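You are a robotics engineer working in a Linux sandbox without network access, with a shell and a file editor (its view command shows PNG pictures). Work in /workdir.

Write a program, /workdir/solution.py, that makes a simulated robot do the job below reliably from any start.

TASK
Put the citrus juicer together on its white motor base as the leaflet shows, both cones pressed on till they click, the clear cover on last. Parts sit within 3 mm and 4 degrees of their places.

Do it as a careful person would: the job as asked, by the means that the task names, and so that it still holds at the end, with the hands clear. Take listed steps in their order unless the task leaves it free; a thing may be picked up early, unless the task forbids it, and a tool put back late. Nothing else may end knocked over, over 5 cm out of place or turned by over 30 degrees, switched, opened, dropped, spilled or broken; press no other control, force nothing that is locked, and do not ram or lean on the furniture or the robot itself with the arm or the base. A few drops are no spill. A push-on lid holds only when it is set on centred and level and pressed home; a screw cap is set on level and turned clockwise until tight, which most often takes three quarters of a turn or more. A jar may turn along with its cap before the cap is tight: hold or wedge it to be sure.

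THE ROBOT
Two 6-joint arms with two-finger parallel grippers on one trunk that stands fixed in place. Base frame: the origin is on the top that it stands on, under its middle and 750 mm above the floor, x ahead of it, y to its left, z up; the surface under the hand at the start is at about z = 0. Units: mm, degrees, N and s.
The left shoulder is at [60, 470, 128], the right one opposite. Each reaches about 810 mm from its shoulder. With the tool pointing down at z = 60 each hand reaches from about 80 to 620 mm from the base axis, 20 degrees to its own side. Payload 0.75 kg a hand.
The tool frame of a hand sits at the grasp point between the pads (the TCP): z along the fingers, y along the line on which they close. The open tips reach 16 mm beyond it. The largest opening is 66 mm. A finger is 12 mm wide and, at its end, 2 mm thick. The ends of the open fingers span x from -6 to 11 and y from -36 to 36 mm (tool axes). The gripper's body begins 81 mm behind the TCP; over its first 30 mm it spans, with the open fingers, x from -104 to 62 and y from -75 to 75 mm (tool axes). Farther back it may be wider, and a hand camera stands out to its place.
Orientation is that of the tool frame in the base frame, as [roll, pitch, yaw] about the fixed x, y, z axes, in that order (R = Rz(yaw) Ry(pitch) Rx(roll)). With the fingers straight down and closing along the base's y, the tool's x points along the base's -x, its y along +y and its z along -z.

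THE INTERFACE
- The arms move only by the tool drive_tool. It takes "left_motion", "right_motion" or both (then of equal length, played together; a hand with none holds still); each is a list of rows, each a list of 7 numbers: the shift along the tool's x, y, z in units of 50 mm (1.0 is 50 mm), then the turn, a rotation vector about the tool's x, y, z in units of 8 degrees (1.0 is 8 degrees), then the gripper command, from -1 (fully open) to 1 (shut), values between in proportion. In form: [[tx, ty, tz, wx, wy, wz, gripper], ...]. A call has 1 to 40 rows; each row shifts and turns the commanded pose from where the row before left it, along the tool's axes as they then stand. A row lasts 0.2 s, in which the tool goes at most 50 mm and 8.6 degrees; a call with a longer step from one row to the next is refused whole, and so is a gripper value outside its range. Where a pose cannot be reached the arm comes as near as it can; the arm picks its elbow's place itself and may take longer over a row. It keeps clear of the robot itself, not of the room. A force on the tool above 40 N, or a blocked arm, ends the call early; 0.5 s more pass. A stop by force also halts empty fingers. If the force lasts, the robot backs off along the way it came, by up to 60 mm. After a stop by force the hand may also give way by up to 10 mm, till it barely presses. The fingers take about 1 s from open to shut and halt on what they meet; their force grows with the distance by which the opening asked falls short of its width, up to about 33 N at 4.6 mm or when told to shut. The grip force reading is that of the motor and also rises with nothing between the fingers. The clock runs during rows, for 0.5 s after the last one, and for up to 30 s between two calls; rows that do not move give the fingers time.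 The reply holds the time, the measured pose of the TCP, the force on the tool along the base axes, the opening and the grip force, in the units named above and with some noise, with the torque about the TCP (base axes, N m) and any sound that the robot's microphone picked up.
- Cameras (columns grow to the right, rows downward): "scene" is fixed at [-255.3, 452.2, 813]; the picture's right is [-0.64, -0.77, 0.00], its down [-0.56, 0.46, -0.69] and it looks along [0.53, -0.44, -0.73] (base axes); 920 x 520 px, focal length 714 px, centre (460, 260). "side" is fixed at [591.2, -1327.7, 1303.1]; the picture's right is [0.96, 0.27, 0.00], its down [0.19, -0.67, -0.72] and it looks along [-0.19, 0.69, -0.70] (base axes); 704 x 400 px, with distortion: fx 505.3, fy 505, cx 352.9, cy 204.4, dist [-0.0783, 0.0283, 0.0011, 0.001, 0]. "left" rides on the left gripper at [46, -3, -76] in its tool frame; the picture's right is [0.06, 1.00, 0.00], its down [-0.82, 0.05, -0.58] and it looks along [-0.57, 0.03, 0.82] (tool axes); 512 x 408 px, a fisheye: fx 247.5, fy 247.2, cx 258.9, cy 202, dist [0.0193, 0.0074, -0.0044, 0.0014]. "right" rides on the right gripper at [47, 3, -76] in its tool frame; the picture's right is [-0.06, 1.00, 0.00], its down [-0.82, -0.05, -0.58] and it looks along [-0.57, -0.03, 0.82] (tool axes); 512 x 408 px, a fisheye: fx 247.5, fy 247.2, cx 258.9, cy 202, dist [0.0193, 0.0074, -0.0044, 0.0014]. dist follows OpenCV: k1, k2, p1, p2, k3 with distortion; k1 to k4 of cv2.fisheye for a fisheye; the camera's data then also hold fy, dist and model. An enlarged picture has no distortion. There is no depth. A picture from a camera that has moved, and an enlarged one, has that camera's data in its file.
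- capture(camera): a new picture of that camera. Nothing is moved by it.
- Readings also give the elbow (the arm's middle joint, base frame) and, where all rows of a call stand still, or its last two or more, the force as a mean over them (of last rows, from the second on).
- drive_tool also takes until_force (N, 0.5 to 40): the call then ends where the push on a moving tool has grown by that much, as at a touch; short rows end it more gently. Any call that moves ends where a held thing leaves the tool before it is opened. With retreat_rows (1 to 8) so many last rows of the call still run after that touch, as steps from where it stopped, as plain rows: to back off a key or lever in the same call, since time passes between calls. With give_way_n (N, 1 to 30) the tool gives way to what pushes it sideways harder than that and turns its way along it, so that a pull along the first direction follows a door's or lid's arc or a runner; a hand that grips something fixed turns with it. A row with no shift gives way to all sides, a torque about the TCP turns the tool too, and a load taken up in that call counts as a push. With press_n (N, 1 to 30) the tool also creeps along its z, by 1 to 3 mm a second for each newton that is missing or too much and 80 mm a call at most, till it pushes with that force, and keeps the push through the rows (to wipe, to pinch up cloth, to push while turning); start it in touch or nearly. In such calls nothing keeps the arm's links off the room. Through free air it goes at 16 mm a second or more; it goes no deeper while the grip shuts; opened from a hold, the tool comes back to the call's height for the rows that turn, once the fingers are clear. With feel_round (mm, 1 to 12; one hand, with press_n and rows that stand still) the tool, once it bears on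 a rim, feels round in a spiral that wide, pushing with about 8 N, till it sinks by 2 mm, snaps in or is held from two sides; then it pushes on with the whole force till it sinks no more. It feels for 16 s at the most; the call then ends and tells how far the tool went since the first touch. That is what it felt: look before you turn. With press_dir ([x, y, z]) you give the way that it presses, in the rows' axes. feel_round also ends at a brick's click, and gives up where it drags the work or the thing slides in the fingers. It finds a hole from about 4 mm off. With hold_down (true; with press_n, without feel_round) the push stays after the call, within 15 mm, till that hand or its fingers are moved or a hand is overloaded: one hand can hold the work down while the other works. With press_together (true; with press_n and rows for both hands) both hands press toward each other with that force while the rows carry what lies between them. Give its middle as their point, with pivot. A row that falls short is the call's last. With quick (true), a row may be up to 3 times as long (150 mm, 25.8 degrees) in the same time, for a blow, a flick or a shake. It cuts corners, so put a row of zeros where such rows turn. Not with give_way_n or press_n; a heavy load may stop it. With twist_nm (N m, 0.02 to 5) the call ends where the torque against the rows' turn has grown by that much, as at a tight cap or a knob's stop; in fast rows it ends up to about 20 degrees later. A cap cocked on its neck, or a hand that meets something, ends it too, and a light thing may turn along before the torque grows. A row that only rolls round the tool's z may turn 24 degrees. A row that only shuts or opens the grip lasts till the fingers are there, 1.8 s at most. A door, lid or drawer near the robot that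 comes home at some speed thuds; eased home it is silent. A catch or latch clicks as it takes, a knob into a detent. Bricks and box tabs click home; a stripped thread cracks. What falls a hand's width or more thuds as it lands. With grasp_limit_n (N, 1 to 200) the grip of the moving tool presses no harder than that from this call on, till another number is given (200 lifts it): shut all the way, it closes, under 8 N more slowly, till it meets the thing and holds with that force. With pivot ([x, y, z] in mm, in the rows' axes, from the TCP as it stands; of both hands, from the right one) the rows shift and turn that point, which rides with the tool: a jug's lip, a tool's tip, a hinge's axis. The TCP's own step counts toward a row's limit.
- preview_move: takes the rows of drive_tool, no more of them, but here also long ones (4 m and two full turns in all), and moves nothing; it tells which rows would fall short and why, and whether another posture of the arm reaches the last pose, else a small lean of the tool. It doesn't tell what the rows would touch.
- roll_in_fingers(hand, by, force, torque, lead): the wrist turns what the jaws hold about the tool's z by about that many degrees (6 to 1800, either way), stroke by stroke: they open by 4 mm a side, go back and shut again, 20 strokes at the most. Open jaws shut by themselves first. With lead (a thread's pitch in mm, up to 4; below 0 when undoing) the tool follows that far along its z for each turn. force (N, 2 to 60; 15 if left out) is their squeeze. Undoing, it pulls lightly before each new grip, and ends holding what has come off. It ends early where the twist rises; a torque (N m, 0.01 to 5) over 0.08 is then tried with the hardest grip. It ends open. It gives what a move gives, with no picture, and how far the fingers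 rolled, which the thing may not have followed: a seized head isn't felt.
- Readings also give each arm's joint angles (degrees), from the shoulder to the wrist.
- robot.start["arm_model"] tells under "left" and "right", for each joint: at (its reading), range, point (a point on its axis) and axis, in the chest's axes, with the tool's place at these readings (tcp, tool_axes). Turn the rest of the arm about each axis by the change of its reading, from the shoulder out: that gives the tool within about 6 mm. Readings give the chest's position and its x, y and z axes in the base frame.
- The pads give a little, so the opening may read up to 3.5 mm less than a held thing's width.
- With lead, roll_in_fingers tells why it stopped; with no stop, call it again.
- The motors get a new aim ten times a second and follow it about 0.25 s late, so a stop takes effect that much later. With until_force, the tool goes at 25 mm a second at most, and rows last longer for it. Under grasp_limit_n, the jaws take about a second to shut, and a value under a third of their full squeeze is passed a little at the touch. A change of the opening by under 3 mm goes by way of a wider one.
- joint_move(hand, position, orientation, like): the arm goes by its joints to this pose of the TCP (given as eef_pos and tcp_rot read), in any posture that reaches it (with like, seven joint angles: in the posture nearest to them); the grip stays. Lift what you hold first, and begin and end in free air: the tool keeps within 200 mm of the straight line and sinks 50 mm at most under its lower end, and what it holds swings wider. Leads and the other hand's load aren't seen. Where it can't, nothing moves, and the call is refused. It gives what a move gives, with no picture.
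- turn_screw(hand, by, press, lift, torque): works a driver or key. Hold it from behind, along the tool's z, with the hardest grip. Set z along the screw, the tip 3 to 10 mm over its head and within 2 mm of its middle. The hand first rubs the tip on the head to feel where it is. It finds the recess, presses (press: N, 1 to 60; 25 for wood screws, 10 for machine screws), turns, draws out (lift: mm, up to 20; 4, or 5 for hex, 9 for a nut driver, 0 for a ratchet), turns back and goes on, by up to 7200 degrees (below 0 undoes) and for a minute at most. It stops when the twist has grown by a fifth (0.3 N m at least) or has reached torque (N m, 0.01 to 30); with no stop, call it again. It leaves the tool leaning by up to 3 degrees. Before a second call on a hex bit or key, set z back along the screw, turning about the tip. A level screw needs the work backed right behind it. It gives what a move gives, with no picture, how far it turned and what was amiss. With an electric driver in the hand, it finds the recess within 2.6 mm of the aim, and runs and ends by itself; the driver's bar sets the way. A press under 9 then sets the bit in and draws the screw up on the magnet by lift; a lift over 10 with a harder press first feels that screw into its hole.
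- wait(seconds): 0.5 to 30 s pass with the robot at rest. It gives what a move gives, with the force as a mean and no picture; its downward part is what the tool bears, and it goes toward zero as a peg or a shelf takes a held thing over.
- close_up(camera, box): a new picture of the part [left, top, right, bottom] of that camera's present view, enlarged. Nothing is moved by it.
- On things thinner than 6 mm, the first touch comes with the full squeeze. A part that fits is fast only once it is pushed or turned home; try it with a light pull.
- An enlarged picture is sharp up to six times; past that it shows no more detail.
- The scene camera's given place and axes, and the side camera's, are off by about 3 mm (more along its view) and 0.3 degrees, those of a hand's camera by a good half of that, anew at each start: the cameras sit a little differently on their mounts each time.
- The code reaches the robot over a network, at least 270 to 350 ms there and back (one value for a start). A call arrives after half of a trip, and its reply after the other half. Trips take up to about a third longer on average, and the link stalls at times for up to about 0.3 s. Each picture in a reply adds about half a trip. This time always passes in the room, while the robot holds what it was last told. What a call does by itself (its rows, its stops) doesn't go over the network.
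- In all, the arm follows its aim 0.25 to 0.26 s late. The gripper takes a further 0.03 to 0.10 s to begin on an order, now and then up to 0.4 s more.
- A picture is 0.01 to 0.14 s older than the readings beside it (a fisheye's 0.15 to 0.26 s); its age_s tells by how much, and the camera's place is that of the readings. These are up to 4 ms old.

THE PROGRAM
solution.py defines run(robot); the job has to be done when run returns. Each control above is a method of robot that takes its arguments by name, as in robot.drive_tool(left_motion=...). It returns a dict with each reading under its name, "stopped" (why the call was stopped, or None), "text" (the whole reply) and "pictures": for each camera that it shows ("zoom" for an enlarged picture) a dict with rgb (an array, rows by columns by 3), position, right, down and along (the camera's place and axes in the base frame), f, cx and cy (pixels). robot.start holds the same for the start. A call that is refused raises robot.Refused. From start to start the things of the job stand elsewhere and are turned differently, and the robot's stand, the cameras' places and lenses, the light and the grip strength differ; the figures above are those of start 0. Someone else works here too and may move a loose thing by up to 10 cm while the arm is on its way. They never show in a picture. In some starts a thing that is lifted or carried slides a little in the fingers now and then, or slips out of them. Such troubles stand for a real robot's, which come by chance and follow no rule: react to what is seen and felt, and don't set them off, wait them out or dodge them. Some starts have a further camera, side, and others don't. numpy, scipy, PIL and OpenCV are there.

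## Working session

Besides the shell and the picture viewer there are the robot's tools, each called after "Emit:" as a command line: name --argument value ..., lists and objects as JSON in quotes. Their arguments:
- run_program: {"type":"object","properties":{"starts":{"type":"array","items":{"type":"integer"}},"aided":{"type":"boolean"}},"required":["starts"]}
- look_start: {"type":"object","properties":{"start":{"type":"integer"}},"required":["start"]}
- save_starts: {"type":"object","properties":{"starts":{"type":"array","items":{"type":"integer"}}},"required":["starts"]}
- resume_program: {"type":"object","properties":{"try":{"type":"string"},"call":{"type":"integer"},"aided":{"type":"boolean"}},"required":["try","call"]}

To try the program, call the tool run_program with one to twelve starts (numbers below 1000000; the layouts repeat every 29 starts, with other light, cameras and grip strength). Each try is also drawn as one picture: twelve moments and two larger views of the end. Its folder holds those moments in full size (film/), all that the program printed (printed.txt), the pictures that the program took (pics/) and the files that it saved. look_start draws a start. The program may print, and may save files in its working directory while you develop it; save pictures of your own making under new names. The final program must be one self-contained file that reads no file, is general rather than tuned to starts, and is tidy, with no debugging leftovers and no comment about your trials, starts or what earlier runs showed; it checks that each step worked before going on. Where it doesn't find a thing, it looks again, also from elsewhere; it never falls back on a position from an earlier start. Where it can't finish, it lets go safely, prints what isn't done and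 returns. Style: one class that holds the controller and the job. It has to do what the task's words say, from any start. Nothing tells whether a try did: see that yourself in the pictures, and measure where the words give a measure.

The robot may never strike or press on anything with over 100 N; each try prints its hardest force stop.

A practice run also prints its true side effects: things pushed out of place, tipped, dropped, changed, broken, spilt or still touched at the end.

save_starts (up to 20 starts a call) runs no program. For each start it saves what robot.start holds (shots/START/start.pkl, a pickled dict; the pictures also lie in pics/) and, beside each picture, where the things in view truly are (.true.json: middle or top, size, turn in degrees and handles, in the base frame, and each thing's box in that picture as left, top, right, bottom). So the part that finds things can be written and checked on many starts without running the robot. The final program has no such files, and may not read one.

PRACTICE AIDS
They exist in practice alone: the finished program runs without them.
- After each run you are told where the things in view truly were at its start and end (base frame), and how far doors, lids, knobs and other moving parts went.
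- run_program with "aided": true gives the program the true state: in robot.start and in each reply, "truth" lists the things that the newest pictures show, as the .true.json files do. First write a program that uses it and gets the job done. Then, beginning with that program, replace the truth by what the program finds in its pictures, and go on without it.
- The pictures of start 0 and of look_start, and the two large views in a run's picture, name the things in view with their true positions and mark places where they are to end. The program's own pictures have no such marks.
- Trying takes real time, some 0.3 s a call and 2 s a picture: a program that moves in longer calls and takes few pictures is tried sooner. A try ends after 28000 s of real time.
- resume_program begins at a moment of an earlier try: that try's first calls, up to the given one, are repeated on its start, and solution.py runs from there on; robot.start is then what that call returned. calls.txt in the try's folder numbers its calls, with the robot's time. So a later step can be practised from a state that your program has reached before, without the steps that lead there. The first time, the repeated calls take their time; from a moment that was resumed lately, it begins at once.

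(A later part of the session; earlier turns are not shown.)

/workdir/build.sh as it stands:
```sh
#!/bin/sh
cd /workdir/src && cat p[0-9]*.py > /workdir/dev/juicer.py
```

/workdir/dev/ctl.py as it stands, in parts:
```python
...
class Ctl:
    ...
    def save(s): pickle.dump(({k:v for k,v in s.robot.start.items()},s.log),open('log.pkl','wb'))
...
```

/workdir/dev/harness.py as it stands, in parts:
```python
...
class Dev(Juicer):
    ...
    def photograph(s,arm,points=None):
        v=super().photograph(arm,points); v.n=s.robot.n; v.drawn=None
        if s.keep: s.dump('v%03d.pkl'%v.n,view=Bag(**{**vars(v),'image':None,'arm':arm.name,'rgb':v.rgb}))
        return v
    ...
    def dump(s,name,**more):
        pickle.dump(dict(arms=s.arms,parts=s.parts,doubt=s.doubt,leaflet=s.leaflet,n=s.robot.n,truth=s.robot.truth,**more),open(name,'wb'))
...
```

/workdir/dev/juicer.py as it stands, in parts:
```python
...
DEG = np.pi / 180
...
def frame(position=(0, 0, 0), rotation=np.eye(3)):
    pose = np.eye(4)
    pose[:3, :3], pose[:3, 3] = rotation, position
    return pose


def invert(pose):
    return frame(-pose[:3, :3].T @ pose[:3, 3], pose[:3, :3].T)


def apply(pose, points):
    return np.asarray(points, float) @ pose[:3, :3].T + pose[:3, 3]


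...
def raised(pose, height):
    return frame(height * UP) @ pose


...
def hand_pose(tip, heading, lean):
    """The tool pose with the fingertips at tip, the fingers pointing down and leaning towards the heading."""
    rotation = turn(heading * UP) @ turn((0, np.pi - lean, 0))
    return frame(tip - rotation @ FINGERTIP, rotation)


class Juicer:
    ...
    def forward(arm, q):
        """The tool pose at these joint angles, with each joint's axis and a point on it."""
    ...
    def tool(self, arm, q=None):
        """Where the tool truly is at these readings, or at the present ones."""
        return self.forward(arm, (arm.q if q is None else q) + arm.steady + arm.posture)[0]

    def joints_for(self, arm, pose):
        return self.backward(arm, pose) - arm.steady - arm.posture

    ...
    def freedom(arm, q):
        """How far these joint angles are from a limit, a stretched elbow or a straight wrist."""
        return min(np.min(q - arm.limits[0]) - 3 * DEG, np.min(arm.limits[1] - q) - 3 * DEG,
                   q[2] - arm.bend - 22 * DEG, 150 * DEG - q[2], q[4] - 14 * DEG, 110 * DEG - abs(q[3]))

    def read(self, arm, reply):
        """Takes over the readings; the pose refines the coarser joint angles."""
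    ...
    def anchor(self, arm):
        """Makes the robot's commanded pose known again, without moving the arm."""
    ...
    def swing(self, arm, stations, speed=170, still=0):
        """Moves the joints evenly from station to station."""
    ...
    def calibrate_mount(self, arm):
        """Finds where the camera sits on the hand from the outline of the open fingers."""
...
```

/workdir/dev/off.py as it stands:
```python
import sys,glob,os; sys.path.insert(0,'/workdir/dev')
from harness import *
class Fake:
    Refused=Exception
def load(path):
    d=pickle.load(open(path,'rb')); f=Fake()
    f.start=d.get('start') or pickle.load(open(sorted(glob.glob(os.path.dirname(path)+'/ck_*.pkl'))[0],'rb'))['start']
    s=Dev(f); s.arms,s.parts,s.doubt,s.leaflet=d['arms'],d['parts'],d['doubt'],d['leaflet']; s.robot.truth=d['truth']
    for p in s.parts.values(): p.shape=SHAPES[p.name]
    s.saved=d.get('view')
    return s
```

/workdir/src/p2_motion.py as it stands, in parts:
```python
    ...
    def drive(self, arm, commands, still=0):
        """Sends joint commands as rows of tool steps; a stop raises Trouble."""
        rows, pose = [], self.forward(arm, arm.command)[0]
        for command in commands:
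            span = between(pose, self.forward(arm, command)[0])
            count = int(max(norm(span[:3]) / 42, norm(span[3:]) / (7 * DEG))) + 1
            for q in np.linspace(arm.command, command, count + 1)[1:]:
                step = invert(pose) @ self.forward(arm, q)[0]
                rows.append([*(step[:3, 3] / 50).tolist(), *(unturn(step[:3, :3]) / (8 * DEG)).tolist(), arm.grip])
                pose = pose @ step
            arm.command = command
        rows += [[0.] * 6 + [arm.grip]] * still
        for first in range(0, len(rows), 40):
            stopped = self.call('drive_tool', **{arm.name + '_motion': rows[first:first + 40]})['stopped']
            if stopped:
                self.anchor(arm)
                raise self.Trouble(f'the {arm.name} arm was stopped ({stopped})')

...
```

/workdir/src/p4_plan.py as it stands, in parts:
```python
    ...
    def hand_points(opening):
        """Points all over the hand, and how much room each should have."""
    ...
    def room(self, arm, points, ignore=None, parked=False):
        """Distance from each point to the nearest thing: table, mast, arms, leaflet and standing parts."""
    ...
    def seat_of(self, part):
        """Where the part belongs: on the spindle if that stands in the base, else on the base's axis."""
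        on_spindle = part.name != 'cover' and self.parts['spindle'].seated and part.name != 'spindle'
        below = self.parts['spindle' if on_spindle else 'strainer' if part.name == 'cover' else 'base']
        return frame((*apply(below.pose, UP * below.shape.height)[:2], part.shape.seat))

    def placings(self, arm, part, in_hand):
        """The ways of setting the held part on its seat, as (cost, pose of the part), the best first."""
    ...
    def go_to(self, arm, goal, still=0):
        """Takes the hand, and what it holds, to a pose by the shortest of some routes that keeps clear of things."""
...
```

```bash
cd /workdir; python - <<'E'
p='src/p2_motion.py'; s=open(p).read()
s=s.replace('''                step = invert(pose) @ self.forward(arm, q)[0]
''','''                before, pose = pose, self.forward(arm, q)[0]
                step = invert(before) @ pose
''').replace('''                pose = pose @ step
''','')
open(p,'w').write(s)
E
./build.sh; python - <<'E'
import sys; sys.path.insert(0,'/workdir/dev')
from off import *
for r in ('017_start0','017_start12'):
    s=load(sorted(glob.glob(f'runs/{r}/v*.pkl'))[-1]); arm=s.arms[0]; part=arm.held
    g=raised(s.placings(arm,part,arm.grasp)[0][1]@invert(arm.grasp),45)
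    pts,w=s.hand_points(arm.opening)
    for lift in (0,50,100,160,220):
        q=s.joints_for(arm,raised(s.tool(arm),lift)); print(lift,q/DEG,s.freedom(arm,q)/DEG)
    for d in (0,30,70,130):
        q=s.joints_for(arm,raised(g,d)); print('drop',d,q/DEG,s.freedom(arm,q)/DEG)
    a=s.joints_for(arm,raised(s.tool(arm),160)); b=s.joints_for(arm,raised(g,30))
    for q in np.linspace(a,b,8):
        T=s.tool(arm,q); gp=s.room(arm,apply(T,pts),part); i=np.argmin(gp-w); print(T[:3,3],pts[i],apply(T,pts[i]),gp[i])
    print(s.leaflet[:3,3])
E
```

```text
0 [ 33.9  22.5  96.4 -19.8  61.4  98.9] 44.54324906376393
50 [ 33.9  18.5  92.1 -18.7  69.3  96.2] 48.45506093749061
100 [ 33.9  15.9  86.2 -18.   77.5  93.6] 45.50117661795686
160 [ 33.9  14.6  76.5 -17.7  88.   90.4] 34.99631548544352
220 [ 33.9  15.8  63.2 -18.   99.6  87. ] 23.42602227721084
drop 0 [75.  35.4 50.9 -1.6 75.9  0.8] 17.693956465992386
drop 30 [75.  36.6 43.  -1.6 82.6  0.8] 9.774316292862341
drop 70 [75.  42.3 24.7 -1.6 95.3  0.7] -8.562953634129396
drop 130 [ 75.   44.3  11.1  -1.6 106.8   0.7] -22.12190148998796
[451.  282.6 208.3] [  0. -75. -81.] [501.4 221.6 285.3] 71.857588327046
[442.9 223.  207.3] [-70. -45. -81.] [509.8 215.3 301.9] 72.74657636509878
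[426.  163.6 206.1] [-104.  -30.  -81.] [516. 161. 307.] 68.31456808297692
[400.5 105.8 204.8] [-104.  -30.  -81.] [486.4  75.6 304.8] 90.22324272698427
[366.4  50.9 203.4] [-104.   30.  -81.] [457.1  52.9 303.7] 114.36602854475532
[324.2   0.1 201.9] [ 9. -3. 16.] [318.1   0.7 184.4] 85.89529418945312
[274.5 -45.4 200.4] [ 9. -3. 16.] [269.1 -43.3 182.7] 60.6968994140625
[217.9 -84.5 198.8] [ 9.  -1.1 16. ] [215.9 -80.8 180.9] 53.447288513183594
[416.1 -46.6   0. ]
0 [ 34.9  -0.4 129.2  12.6  37.8 -40. ] 20.79732709661629
50 [ 34.9  -6.1 124.4  10.1  48.1 -36.5] 25.60666183450352
100 [ 34.9 -10.  118.1   8.7  58.1 -34.2] 31.887257468961305
160 [ 34.9 -12.4 108.8   7.7  69.7 -32. ] 41.24465190014552
220 [ 34.9 -12.5  97.4   7.2  81.  -30.2] 41.98313775980475
drop 0 [75.  37.  48.3 -1.4 78.3  1.7] 15.067892227791818
drop 30 [75.  38.5 39.8 -1.4 85.2  1.7] 6.5895457144523855
drop 70 [ 75.   48.2  13.4  -1.4 102.    1.7] -19.86253130716214
drop 130 [ 75.   44.7  11.   -1.4 107.8   1.7] -22.18388076524291
[322.6 251.8 210.5] [ 9. -1. 16.] [320.2 255.1 192.6] 151.3278045654297
[333.1 203.  222.3] [ 9. -1. 16.] [330.7 206.3 204.4] 158.5648651123047
[335.5 151.  229.3] [-104.  -30.  -81.] [334.3  68.5 336.4] 162.82171630859375
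[329.1  97.4 231.7] [-104.    0.  -81.] [354.4  24.8 338.7] 153.468994140625
[313.3  44.3 229.4] [-35. -75. -81.] [245.2  10.6 316.8] 132.04080200195312
[288.2  -6.5 222.9] [ 9. -3. 16.] [284.2  -3.5 205. ] 91.0728759765625
[254.1 -53.1 212.4] [ 9.  3. 16.] [255.9 -48.4 194.5] 72.59844970703125
[211.9 -93.7 198.3] [ 9. -1. 16.] [209.9 -90.1 180.3] 53.04883575439453
[ 432.  -156.3    0. ]
```

```bash
cd /workdir; python - <<'E'
import sys; sys.path.insert(0,'/workdir/dev')
from off import *
for r in ('017_start12',):
    s=load(sorted(glob.glob(f'runs/{r}/v*.pkl'))[-1]); arm=s.arms[0]; part=arm.held
    print(sorted(glob.glob(f'runs/{r}/v*.pkl'))[-1], part is s.parts['sweep'], part.pose, arm.grasp)
    yaw=frame(rotation=s.placings(arm,part,arm.grasp)[0][1][:3,:3])
    g=raised(s.seat_of(part)@yaw@invert(arm.grasp),45.3)
    s.swing=lambda *a:print('swing',np.array(a[1])/DEG)
    old=s.room
    def room(a,p,i=None,**k):
        r=old(a,p,i,**k); j=r.argmin(); print(len(p),r[j],p[j]); return r
    s.room=room
    s.go_to(arm,g)
E
grep -n "gauge sweep" runs/017_start12/printed.txt; ls runs/017_start12/v1[78]*
```

```text
runs/017_start12/v188.pkl True None [[ 0.5 -0.8 -0.3 39.5]
 [-0.9 -0.5  0.  -1.2]
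 [-0.1  0.3 -1.   8.3]
 [ 0.   0.   0.   1. ]]
4248 0.0 [243.4 -17.3 121.8]
5310 13.5 [201.5 -59.8 149. ]
4779 12.09844970703125 [204.1 -61.7 147.4]
5841 13.5 [201.5 -59.8 149. ]
swing [[ 34.9  -6.1 124.4  10.1  48.1 -36.5]
 [ 75.   38.5  39.7  -1.4  85.3   1.7]
 [ 75.   37.   48.2  -1.4  78.3   1.7]]
189:[188 309s]   gauge sweep True share 0.91 n 171 change(tool) [-0.3  1.1 -0.1 -0.3 -1.9 -0.2] opening 2.0 err [ 1.5 -2.   0.2] tilt 1.9/0
runs/017_start12/v176.pkl
runs/017_start12/v177.pkl
runs/017_start12/v181.pkl
runs/017_start12/v188.pkl
```

```bash
cd /workdir; ls runs/003_start27/pics runs/004_start0/pics runs/005_start0/pics | grep png | head -60
```

```text
000_left.png
000_right.png
000_scene.png
000_side.png
001_zoom.png
002_zoom.png
003_zoom.png
004_zoom.png
005_zoom.png
006_zoom.png
007_zoom.png
009_zoom.png
010_zoom.png
011_zoom.png
012_zoom.png
013_zoom.png
000_left.png
000_right.png
000_scene.png
000_side.png
022_right.png
023_zoom.png
024_zoom.png
000_left.png
000_right.png
000_scene.png
000_side.png
```

View /workdir/runs/004_start0/pics/023_zoom.png

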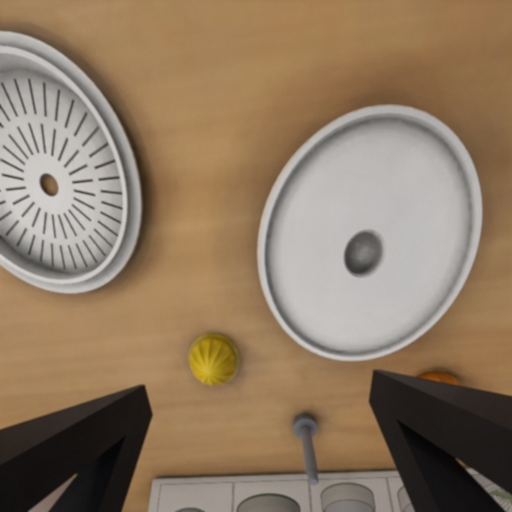

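View /workdir/runs/004_start0/pics/024_zoom.png

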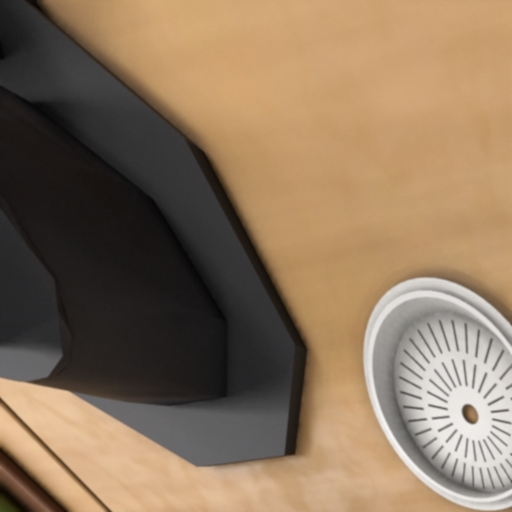

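```bash
cd /workdir; python - <<'E'
from PIL import Image
import glob
fs=sorted(glob.glob('runs/003_start27/pics/*zoom.png'))
W=Image.new('RGB',(1600,900))
for i,f in enumerate(fs):
    im=Image.open(f).convert('RGB'); im.thumbnail((400,300)); W.paste(im,((i%4)*400,(i//4)*300))
W.save('pics/m.png'); print(fs)
E
```

```text
['runs/003_start27/pics/001_zoom.png', 'runs/003_start27/pics/002_zoom.png', 'runs/003_start27/pics/003_zoom.png', 'runs/003_start27/pics/004_zoom.png', 'runs/003_start27/pics/005_zoom.png', 'runs/003_start27/pics/006_zoom.png', 'runs/003_start27/pics/007_zoom.png', 'runs/003_start27/pics/009_zoom.png', 'runs/003_start27/pics/010_zoom.png', 'runs/003_start27/pics/011_zoom.png', 'runs/003_start27/pics/012_zoom.png', 'runs/003_start27/pics/013_zoom.png']
```

View /workdir/pics/m.png

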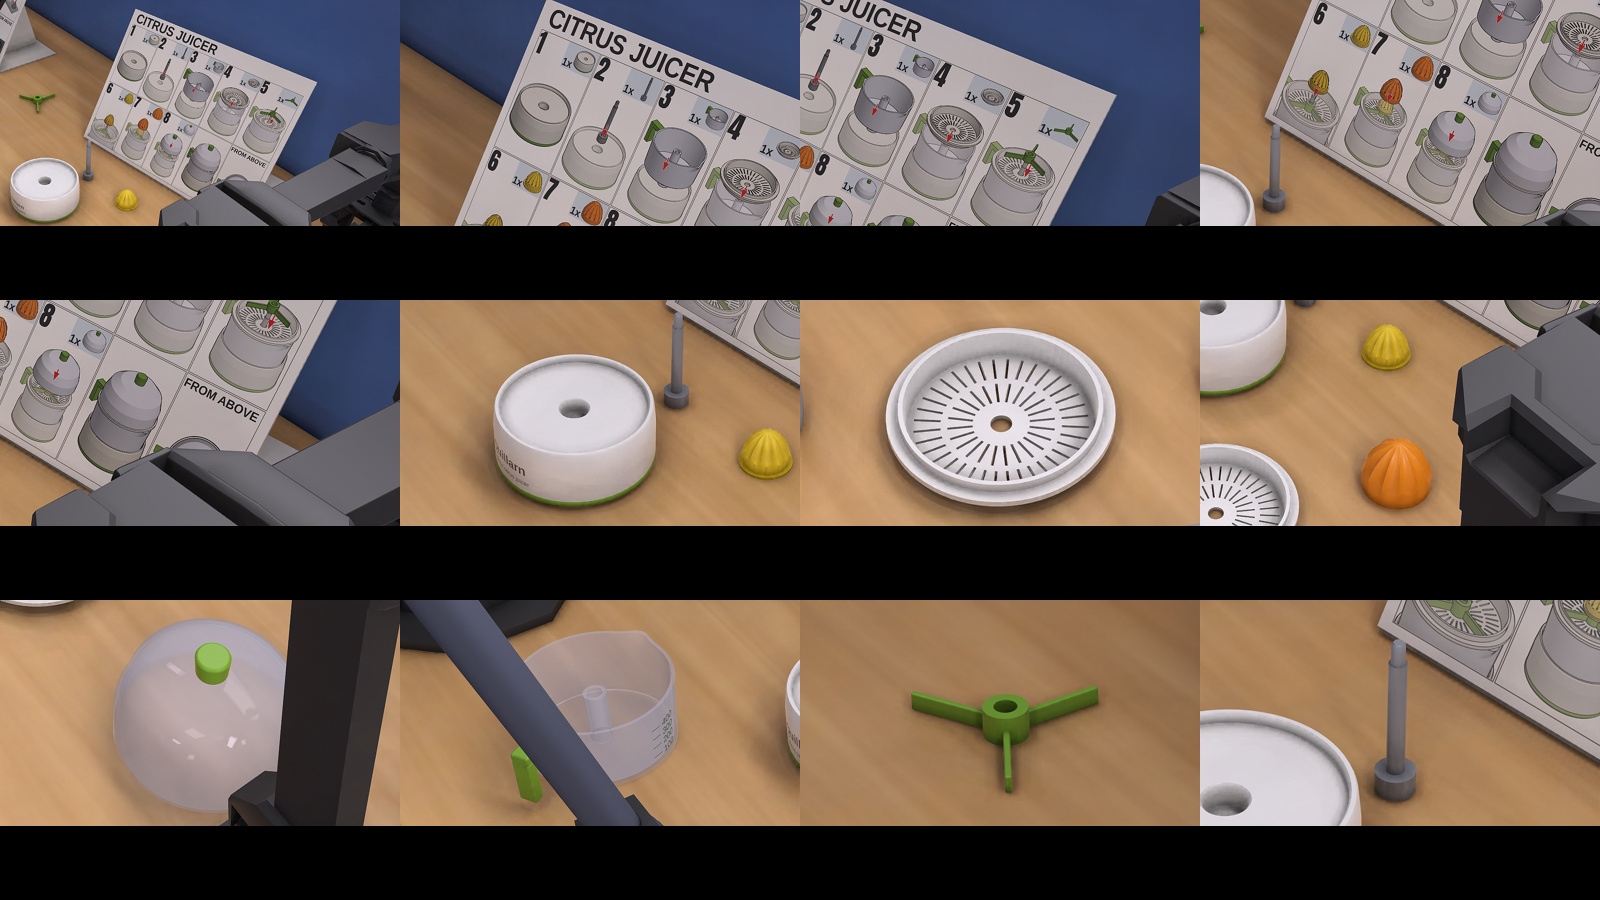

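```bash
cd /workdir
cat > solution.py <<'E'
import sys; sys.path.insert(0,'/workdir/dev')
from harness import *
def run(robot):
    s=Dev(robot)
    for arm in s.arms: s.anchor(arm)
    for arm in s.arms:
        sg=np.sign(arm.shoulder[1])
        for i,(p,hd,l) in enumerate((((200,230,300),0,-12),((290,250,300),0,8),((340,210,310),-12,32))):
            s.swing(arm,[s.joints_for(arm,hand_pose(np.array(p,float)*(1,sg,1),sg*hd*DEG,l*DEG))],still=2)
            if i==0: s.calibrate_mount(arm)
            v=s.photograph(arm)
    s.dump('ck_end.pkl',start=s.robot.start)
E
```

```text
(no output)
```

Emit:
run_program --starts '[30,31,32,33,35,36,38,39,42,54]' --aided true

```text
start 30: the program ran to its end; ended at 24 s after 16 calls; force stops 0; side effects: none; picture: runs/018_start30/film.png
truly, at the start (base frame, mm): juicer motor base middle [203.0, 18.0, 29.0], turned -89.0 degrees; drive spindle middle [340.0, -72.0, 48.0], turned 58.0 degrees; juicer jug middle [223.0, 202.0, 30.0], turned -177.0 degrees; pulp strainer middle [80.0, -179.0, 11.0], turned -18.0 degrees; pulp sweep middle [385.0, 269.0, 8.0], turned -107.0 degrees; juicer cover middle [311.0, -363.0, 40.0], turned -24.0 degrees; small juicing cone middle [320.0, -217.0, 17.0], turned -63.0 degrees; large juicing cone middle [506.0, 241.0, 24.0], turned -161.0 degrees; leaflet middle [538.0, -86.0, 133.0], turned -86.0 degrees; pepper mill knob middle [298.0, 440.0, 9.0], turned 90.0 degrees; mill spring middle [218.0, 420.0, 8.0], turned 90.0 degrees; pepper grinder ring middle [313.0, 515.0, 7.0], turned 90.0 degrees; pepper mill foot middle [213.0, 493.0, 10.0], turned 90.0 degrees; pepper mill body middle [233.0, 580.0, 44.0], turned 90.0 degrees; pepper mill head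 middle [333.0, 603.0, 17.0], turned -90.0 degrees
truly, at the end (base frame, mm): juicer motor base middle [203.0, 18.0, 29.0], turned -89.0 degrees; drive spindle middle [340.0, -72.0, 48.0], turned 58.0 degrees; juicer jug middle [223.0, 202.0, 30.0], turned -177.0 degrees; pulp strainer middle [80.0, -179.0, 11.0], turned -18.0 degrees; pulp sweep middle [385.0, 269.0, 8.0], turned -107.0 degrees; juicer cover middle [311.0, -363.0, 40.0], turned -24.0 degrees; small juicing cone middle [320.0, -217.0, 17.0], turned -63.0 degrees; large juicing cone middle [506.0, 241.0, 24.0], turned -161.0 degrees; leaflet middle [538.0, -86.0, 133.0], turned -86.0 degrees; pepper mill knob middle [298.0, 440.0, 9.0], turned 90.0 degrees; mill spring middle [218.0, 420.0, 8.0], turned 90.0 degrees

start 31: the program ran to its end; ended at 22 s after 16 calls; force stops 0; side effects: none; picture: runs/018_start31/film.png
truly, at the start (base frame, mm): juicer motor base middle [204.0, -54.0, 29.0], turned 173.0 degrees; drive spindle middle [327.0, -154.0, 48.0], turned 83.0 degrees; juicer jug middle [220.0, 125.0, 30.0], turned -175.0 degrees; pulp strainer middle [164.0, -251.0, 11.0], turned 90.0 degrees; pulp sweep middle [269.0, 274.0, 8.0], turned 52.0 degrees; juicer cover middle [346.0, -428.0, 40.0], turned 177.0 degrees; small juicing cone middle [289.0, -230.0, 17.0], turned 42.0 degrees; large juicing cone middle [355.0, 67.0, 24.0], turned 92.0 degrees; leaflet middle [550.0, 37.0, 133.0], turned -105.0 degrees; mill spring middle [218.0, 370.0, 8.0], turned 90.0 degrees; pepper mill knob middle [298.0, 390.0, 9.0], turned 90.0 degrees; pepper mill foot middle [213.0, 443.0, 10.0], turned 90.0 degrees
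truly, at the end (base frame, mm): juicer motor base middle [204.0, -54.0, 29.0], turned 173.0 degrees; drive spindle middle [327.0, -154.0, 48.0], turned 83.0 degrees; juicer jug middle [220.0, 125.0, 30.0], turned -175.0 degrees; pulp strainer middle [164.0, -251.0, 11.0], turned 90.0 degrees; pulp sweep middle [269.0, 274.0, 8.0], turned 52.0 degrees; juicer cover middle [346.0, -428.0, 40.0], turned 177.0 degrees; small juicing cone middle [289.0, -230.0, 17.0], turned 42.0 degrees; large juicing cone middle [355.0, 67.0, 24.0], turned 92.0 degrees; leaflet middle [550.0, 37.0, 133.0], turned -105.0 degrees; pepper mill knob middle [298.0, 390.0, 9.0], turned 90.0 degrees; mill spring middle [218.0, 370.0, 8.0], turned 90.0 degrees; pepper grinder ring middle [313.0, 465.0, 7.0], turned 90.0 degrees; pepper mill foot middle [213.0, 443.0, 10.0], turned 90.0 degrees; pepper mill body middle [233.0, 530.0, 44.0], turned 90.0 degrees

start 32: the program ran to its end; ended at 22 s after 16 calls; force stops 0; side effects: none; picture: runs/018_start32/film.png
truly, at the start (base frame, mm): juicer motor base middle [225.0, -37.0, 29.0], turned -87.0 degrees; drive spindle middle [357.0, 2.0, 48.0], turned 71.0 degrees; juicer jug middle [170.0, 129.0, 30.0], turned -176.0 degrees; pulp strainer middle [203.0, -246.0, 11.0], turned -37.0 degrees; pulp sweep middle [140.0, 310.0, 8.0], turned 26.0 degrees; juicer cover middle [396.0, -478.0, 40.0], turned -177.0 degrees; small juicing cone middle [353.0, -177.0, 17.0], turned 71.0 degrees; large juicing cone middle [368.0, 100.0, 24.0], turned -33.0 degrees; leaflet middle [553.0, 49.0, 133.0], turned -93.0 degrees; pepper mill knob middle [298.0, 390.0, 9.0], turned 90.0 degrees; mill spring middle [218.0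, 370.0, 8.0], turned 90.0 degrees; pepper mill foot middle [213.0, 443.0, 10.0], turned 90.0 degrees; pepper grinder ring middle [313.0, 465.0, 7.0], turned 90.0 degrees; pepper mill body middle [233.0, 530.0, 44.0], turned 90.0 degrees; pepper mill head middle [333.0, 553.0, 17.0], turned -90.0 degrees
truly, at the end (base frame, mm): juicer motor base middle [225.0, -37.0, 29.0], turned -87.0 degrees; drive spindle middle [357.0, 2.0, 48.0], turned 71.0 degrees; juicer jug middle [170.0, 129.0, 30.0], turned -176.0 degrees; pulp strainer middle [203.0, -246.0, 11.0], turned -37.0 degrees; pulp sweep middle [140.0, 310.0, 8.0], turned 26.0 degrees; juicer cover middle [396.0, -478.0, 40.0], turned -177.0 degrees; small juicing cone middle [353.0, -177.0, 17.0], turned 71.0 degrees; large juicing cone middle [368.0, 100.0, 24.0], turned -33.0 degrees; leaflet middle [553.0, 49.0, 133.0], turned -93.0 degrees; pepper mill knob middle [298.0, 390.0, 9.0], turned 90.0 degrees; mill spring middle [218.0, 370.0, 8.0], turned 90.0 degrees; pepper grinder ring middle [313.0, 465.0, 7.0], turned 90.0 degrees; pepper mill foot middle [213.0, 443.0, 10.0], turned 90.0 degrees; pepper mill body middle [233.0, 530.0, 44.0], turned 90.0 degrees

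start 33: the program ran to its end; ended at 22 s after 16 calls; force stops 0; side effects: none; picture: runs/018_start33/film.png
truly, at the start (base frame, mm): juicer motor base middle [173.0, 21.0, 29.0], turned 16.0 degrees; drive spindle middle [296.0, 6.0, 48.0], turned 106.0 degrees; juicer jug middle [146.0, 225.0, 30.0], turned -12.0 degrees; pulp strainer middle [219.0, -167.0, 11.0], turned 89.0 degrees; pulp sweep middle [338.0, 289.0, 8.0], turned 50.0 degrees; juicer cover middle [233.0, -363.0, 40.0], turned -133.0 degrees; small juicing cone middle [352.0, -140.0, 17.0], turned -10.0 degrees; large juicing cone middle [316.0, 84.0, 24.0], turned 38.0 degrees; leaflet middle [541.0, -20.0, 133.0], turned -95.0 degrees; pepper mill knob middle [298.0, 440.0, 9.0], turned 90.0 degrees; mill spring middle [218.0, 420.0, 8.0], turned 90.0 degrees; pepper grinder ring middle [313.0, 515.0, 7.0], turned 90.0 degrees; pepper mill foot middle [213.0, 493.0, 10.0], turned 90.0 degrees; pepper mill body middle [233.0, 580.0, 44.0], turned 90.0 degrees; pepper mill head middle [333.0, 603.0, 17.0], turned -90.0 degrees
truly, at the end (base frame, mm): juicer motor base middle [173.0, 21.0, 29.0], turned 16.0 degrees; drive spindle middle [296.0, 6.0, 48.0], turned 106.0 degrees; juicer jug middle [146.0, 225.0, 30.0], turned -12.0 degrees; pulp strainer middle [219.0, -167.0, 11.0], turned 89.0 degrees; pulp sweep middle [338.0, 289.0, 8.0], turned 50.0 degrees; juicer cover middle [233.0, -363.0, 40.0], turned -133.0 degrees; small juicing cone middle [352.0, -140.0, 17.0], turned -10.0 degrees; large juicing cone middle [316.0, 84.0, 24.0], turned 38.0 degrees; leaflet middle [541.0, -20.0, 133.0], turned -95.0 degrees; pepper mill knob middle [298.0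, 440.0, 9.0], turned 90.0 degrees; mill spring middle [218.0, 420.0, 8.0], turned 90.0 degrees; pepper grinder ring middle [313.0, 515.0, 7.0], turned 90.0 degrees; pepper mill foot middle [213.0, 493.0, 10.0], turned 90.0 degrees

start 35: the program ran to its end; ended at 22 s after 16 calls; force stops 0; side effects: none; picture: runs/018_start35/film.png
truly, at the start (base frame, mm): juicer motor base middle [238.0, -56.0, 29.0], turned -90.0 degrees; drive spindle middle [384.0, 10.0, 48.0], turned 115.0 degrees; juicer jug middle [178.0, 142.0, 30.0], turned -67.0 degrees; pulp strainer middle [173.0, -237.0, 11.0], turned 114.0 degrees; pulp sweep middle [331.0, 269.0, 8.0], turned -173.0 degrees; juicer cover middle [309.0, -437.0, 40.0], turned 19.0 degrees; small juicing cone middle [366.0, -180.0, 17.0], turned 8.0 degrees; large juicing cone middle [333.0, 136.0, 24.0], turned 103.0 degrees; leaflet middle [563.0, -32.0, 133.0], turned -100.0 degrees; pepper mill knob middle [298.0, 390.0, 9.0], turned 90.0 degrees; mill spring middle [218.0, 370.0, 8.0], turned 90.0 degrees; pepper mill foot middle [213.0, 443.0, 10.0], turned 90.0 degrees; pepper grinder ring middle [313.0, 465.0, 7.0], turned 90.0 degrees; pepper mill body middle [233.0, 530.0, 44.0], turned 90.0 degrees
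truly, at the end (base frame, mm): juicer motor base middle [238.0, -56.0, 29.0], turned -90.0 degrees; drive spindle middle [384.0, 10.0, 48.0], turned 115.0 degrees; juicer jug middle [178.0, 142.0, 30.0], turned -67.0 degrees; pulp strainer middle [173.0, -237.0, 11.0], turned 114.0 degrees; pulp sweep middle [331.0, 269.0, 8.0], turned -173.0 degrees; juicer cover middle [309.0, -437.0, 40.0], turned 19.0 degrees; small juicing cone middle [366.0, -180.0, 17.0], turned 8.0 degrees; large juicing cone middle [333.0, 136.0, 24.0], turned 103.0 degrees; pepper mill knob middle [298.0, 390.0, 9.0], turned 90.0 degrees; leaflet middle [563.0, -32.0, 133.0], turned -100.0 degrees; mill spring middle [218.0, 370.0, 8.0], turned 90.0 degrees; pepper grinder ring middle [313.0, 465.0, 7.0], turned 90.0 degrees; pepper mill foot middle [213.0, 443.0, 10.0], turned 90.0 degrees; pepper mill body middle [233.0, 530.0, 44.0], turned 90.0 degrees

start 36: the program ran to its end; ended at 21 s after 16 calls; force stops 0; side effects: none; picture: runs/018_start36/film.png
truly, at the start (base frame, mm): juicer motor base middle [215.0, -59.0, 29.0], turned -93.0 degrees; drive spindle middle [373.0, -123.0, 48.0], turned 85.0 degrees; juicer jug middle [232.0, 117.0, 30.0], turned 163.0 degrees; pulp strainer middle [104.0, -301.0, 11.0], turned 138.0 degrees; pulp sweep middle [245.0, 284.0, 8.0], turned -19.0 degrees; juicer cover middle [437.0, -402.0, 40.0], turned -147.0 degrees; small juicing cone middle [332.0, -211.0, 17.0], turned 37.0 degrees; large juicing cone middle [356.0, 28.0, 24.0], turned 89.0 degrees; leaflet middle [532.0, -21.0, 133.0], turned -85.0 degrees; mill spring middle [218.0, 370.0, 8.0], turned 90.0 degrees; pepper mill knob middle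 [298.0, 390.0, 9.0], turned 90.0 degrees; pepper mill foot middle [213.0, 443.0, 10.0], turned 90.0 degrees; pepper grinder ring middle [313.0, 465.0, 7.0], turned 90.0 degrees; pepper mill body middle [233.0, 530.0, 44.0], turned 90.0 degrees; pepper mill head middle [333.0, 553.0, 17.0], turned -90.0 degrees
truly, at the end (base frame, mm): juicer motor base middle [215.0, -59.0, 29.0], turned -93.0 degrees; drive spindle middle [373.0, -123.0, 48.0], turned 85.0 degrees; juicer jug middle [232.0, 117.0, 30.0], turned 163.0 degrees; pulp strainer middle [104.0, -301.0, 11.0], turned 138.0 degrees; pulp sweep middle [245.0, 284.0, 8.0], turned -19.0 degrees; juicer cover middle [437.0, -402.0, 40.0], turned -147.0 degrees; small juicing cone middle [332.0, -211.0, 17.0], turned 37.0 degrees; large juicing cone middle [356.0, 28.0, 24.0], turned 89.0 degrees; leaflet middle [532.0, -21.0, 133.0], turned -85.0 degrees; pepper mill knob middle [298.0, 390.0, 9.0], turned 90.0 degrees; mill spring middle [218.0, 370.0, 8.0], turned 90.0 degrees; pepper grinder ring middle [313.0, 465.0, 7.0], turned 90.0 degrees; pepper mill foot middle [213.0, 443.0, 10.0], turned 90.0 degrees; pepper mill body middle [233.0, 530.0, 44.0], turned 90.0 degrees

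start 38: the program ran to its end; ended at 23 s after 16 calls; force stops 0; side effects: none; picture: runs/018_start38/film.png
truly, at the start (base frame, mm): juicer motor base middle [206.0, -41.0, 29.0], turned 179.0 degrees; drive spindle middle [322.0, -41.0, 48.0], turned 63.0 degrees; juicer jug middle [233.0, 169.0, 30.0], turned 160.0 degrees; pulp strainer middle [197.0, -205.0, 11.0], turned 101.0 degrees; pulp sweep middle [400.0, 192.0, 8.0], turned 82.0 degrees; juicer cover middle [246.0, -435.0, 40.0], turned -125.0 degrees; small juicing cone middle [376.0, -4.0, 17.0], turned -85.0 degrees; large juicing cone middle [373.0, -136.0, 24.0], turned -2.0 degrees; leaflet middle [546.0, -103.0, 133.0], turned -97.0 degrees; mill spring middle [218.0, 370.0, 8.0], turned 90.0 degrees; pepper mill knob middle [298.0, 390.0, 9.0], turned 90.0 degrees; pepper mill foot middle [213.0, 443.0, 10.0], turned 90.0 degrees; pepper grinder ring middle [313.0, 465.0, 7.0], turned 90.0 degrees; pepper mill body middle [233.0, 530.0, 44.0], turned 90.0 degrees; pepper mill head middle [333.0, 553.0, 17.0], turned -90.0 degrees
truly, at the end (base frame, mm): juicer motor base middle [206.0, -41.0, 29.0], turned 179.0 degrees; drive spindle middle [322.0, -41.0, 48.0], turned 63.0 degrees; juicer jug middle [233.0, 169.0, 30.0], turned 160.0 degrees; pulp strainer middle [197.0, -205.0, 11.0], turned 101.0 degrees; pulp sweep middle [400.0, 192.0, 8.0], turned 82.0 degrees; juicer cover middle [246.0, -435.0, 40.0], turned -125.0 degrees; small juicing cone middle [376.0, -4.0, 17.0], turned -85.0 degrees; large juicing cone middle [373.0, -136.0, 24.0], turned -2.0 degrees; leaflet middle [546.0, -103.0, 133.0], turned -97.0 degrees; pepper mill knob middle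 [298.0, 390.0, 9.0], turned 90.0 degrees; mill spring middle [218.0, 370.0, 8.0], turned 90.0 degrees; pepper grinder ring middle [313.0, 465.0, 7.0], turned 90.0 degrees; pepper mill foot middle [213.0, 443.0, 10.0], turned 90.0 degrees; pepper mill body middle [233.0, 530.0, 44.0], turned 90.0 degrees

start 39: the program ran to its end; ended at 23 s after 16 calls; force stops 0; side effects: none; picture: runs/018_start39/film.png
truly, at the start (base frame, mm): juicer motor base middle [280.0, 4.0, 29.0], turned -86.0 degrees; drive spindle middle [382.0, -52.0, 48.0], turned 82.0 degrees; juicer jug middle [274.0, 175.0, 30.0], turned 178.0 degrees; pulp strainer middle [284.0, -194.0, 11.0], turned 2.0 degrees; pulp sweep middle [209.0, 345.0, 8.0], turned -180.0 degrees; juicer cover middle [523.0, -282.0, 40.0], turned -52.0 degrees; small juicing cone middle [399.0, -129.0, 17.0], turned -88.0 degrees; large juicing cone middle [416.0, 81.0, 24.0], turned 76.0 degrees; mill spring middle [268.0, 420.0, 8.0], turned 90.0 degrees; pepper mill knob middle [348.0, 440.0, 9.0], turned 90.0 degrees; leaflet middle [594.0, 60.0, 133.0], turned -98.0 degrees; pepper mill foot middle [263.0, 493.0, 10.0], turned 90.0 degrees; pepper grinder ring middle [363.0, 515.0, 7.0], turned 90.0 degrees; pepper mill body middle [283.0, 580.0, 44.0], turned 90.0 degrees; pepper mill head middle [383.0, 603.0, 17.0], turned -90.0 degrees
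truly, at the end (base frame, mm): juicer motor base middle [280.0, 4.0, 29.0], turned -86.0 degrees; drive spindle middle [382.0, -52.0, 48.0], turned 82.0 degrees; juicer jug middle [274.0, 175.0, 30.0], turned 178.0 degrees; pulp strainer middle [284.0, -194.0, 11.0], turned 2.0 degrees; pulp sweep middle [209.0, 345.0, 8.0], turned -180.0 degrees; juicer cover middle [523.0, -282.0, 40.0], turned -52.0 degrees; small juicing cone middle [399.0, -129.0, 17.0], turned -88.0 degrees; large juicing cone middle [416.0, 81.0, 24.0], turned 76.0 degrees; leaflet middle [594.0, 60.0, 133.0], turned -98.0 degrees; mill spring middle [268.0, 420.0, 8.0], turned 90.0 degrees; pepper mill knob middle [348.0, 440.0, 9.0], turned 90.0 degrees; pepper mill foot middle [263.0, 493.0, 10.0], turned 90.0 degrees; pepper grinder ring middle [363.0, 515.0, 7.0], turned 90.0 degrees

start 42: the program ran to its end; ended at 22 s after 16 calls; force stops 0; side effects: none; picture: runs/018_start42/film.png
truly, at the start (base frame, mm): juicer motor base middle [217.0, -45.0, 29.0], turned -96.0 degrees; drive spindle middle [334.0, -34.0, 48.0], turned 59.0 degrees; juicer jug middle [229.0, 166.0, 30.0], turned 87.0 degrees; pulp strainer middle [155.0, -240.0, 11.0], turned -53.0 degrees; pulp sweep middle [543.0, 243.0, 8.0], turned -36.0 degrees; juicer cover middle [283.0, -436.0, 40.0], turned 10.0 degrees; small juicing cone middle [356.0, -220.0, 17.0], turned -119.0 degrees; large juicing cone middle [358.0, 49.0, 24.0], turned 63.0 degrees; leaflet middle [545.0, -111.0, 133.0], turned -96.0 degrees; mill spring middle [218.0, 370.0, 8.0], turned 90.0 degrees; pepper mill knob middle [298.0, 390.0, 9.0], turned 90.0 degrees; pepper mill foot middle [213.0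, 443.0, 10.0], turned 90.0 degrees; pepper grinder ring middle [313.0, 465.0, 7.0], turned 90.0 degrees; pepper mill body middle [233.0, 530.0, 44.0], turned 90.0 degrees
truly, at the end (base frame, mm): juicer motor base middle [217.0, -45.0, 29.0], turned -96.0 degrees; drive spindle middle [334.0, -34.0, 48.0], turned 59.0 degrees; juicer jug middle [229.0, 166.0, 30.0], turned 87.0 degrees; pulp strainer middle [155.0, -240.0, 11.0], turned -53.0 degrees; pulp sweep middle [543.0, 243.0, 8.0], turned -36.0 degrees; juicer cover middle [283.0, -436.0, 40.0], turned 10.0 degrees; small juicing cone middle [356.0, -220.0, 17.0], turned -119.0 degrees; large juicing cone middle [358.0, 49.0, 24.0], turned 63.0 degrees; leaflet middle [545.0, -111.0, 133.0], turned -96.0 degrees; pepper mill knob middle [298.0, 390.0, 9.0], turned 90.0 degrees; mill spring middle [218.0, 370.0, 8.0], turned 90.0 degrees; pepper grinder ring middle [313.0, 465.0, 7.0], turned 90.0 degrees; pepper mill body middle [233.0, 530.0, 44.0], turned 90.0 degrees

start 54: the program ran to its end; ended at 22 s after 16 calls; force stops 0; side effects: none; picture: runs/018_start54/film.png
truly, at the start (base frame, mm): juicer motor base middle [252.0, -12.0, 29.0], turned -96.0 degrees; drive spindle middle [382.0, -77.0, 48.0], turned 69.0 degrees; juicer jug middle [278.0, 163.0, 30.0], turned -166.0 degrees; pulp strainer middle [251.0, -219.0, 11.0], turned -103.0 degrees; pulp sweep middle [296.0, 333.0, 8.0], turned -94.0 degrees; juicer cover middle [230.0, -419.0, 40.0], turned 159.0 degrees; small juicing cone middle [376.0, -280.0, 17.0], turned -71.0 degrees; large juicing cone middle [411.0, 88.0, 24.0], turned 103.0 degrees; spinach cannelloni middle [212.0, -672.0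, 22.0], turned -91.0 degrees; spinach cannelloni middle [212.0, -734.0, 22.0], turned -88.0 degrees; mill spring middle [268.0, 420.0, 8.0], turned 90.0 degrees; pepper mill knob middle [348.0, 440.0, 9.0], turned 90.0 degrees; pasta board middle [143.0, -734.0, 5.0], turned -90.0 degrees; pepper mill foot middle [263.0, 493.0, 10.0], turned 90.0 degrees; plain cannelloni middle [74.0, -672.0, 22.0], turned -88.0 degrees; pepper grinder ring middle [363.0, 515.0, 7.0], turned 90.0 degrees
truly, at the end (base frame, mm): juicer motor base middle [252.0, -12.0, 29.0], turned -96.0 degrees; drive spindle middle [382.0, -77.0, 48.0], turned 69.0 degrees; juicer jug middle [278.0, 163.0, 30.0], turned -166.0 degrees; pulp strainer middle [251.0, -219.0, 11.0], turned -103.0 degrees; pulp sweep middle [296.0, 333.0, 8.0], turned -94.0 degrees; juicer cover middle [230.0, -419.0, 40.0], turned 159.0 degrees; small juicing cone middle [376.0, -280.0, 17.0], turned -71.0 degrees; large juicing cone middle [411.0, 88.0, 24.0], turned 103.0 degrees; leaflet middle [589.0, -83.0, 133.0], turned -98.0 degrees; mill spring middle [268.0, 420.0, 8.0], turned 90.0 degrees; pepper mill knob middle [348.0, 440.0, 9.0], turned 90.0 degrees; pepper mill foot middle [263.0, 493.0, 10.0], turned 90.0 degrees; pepper grinder ring middle [363.0, 515.0, 7.0], turned 90.0 degrees
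```

```bash
cd /workdir
python - <<'E'
import sys; sys.path.insert(0,'/workdir/dev')
from off import *
fs=sorted(glob.glob('runs/018_start30/v*.pkl')); print(fs)
ims=[pickle.load(open(f,'rb'))['view'].rgb for f in fs]
ims=[ims[i] for i in (1,2,3,5,6,7)]
Image.fromarray(np.vstack([np.hstack(ims[:3]),np.hstack(ims[3:])])).save('pics/m.png')
E
```

```text
['runs/018_start30/v004.pkl', 'runs/018_start30/v005.pkl', 'runs/018_start30/v007.pkl', 'runs/018_start30/v009.pkl', 'runs/018_start30/v011.pkl', 'runs/018_start30/v012.pkl', 'runs/018_start30/v014.pkl', 'runs/018_start30/v016.pkl']
```

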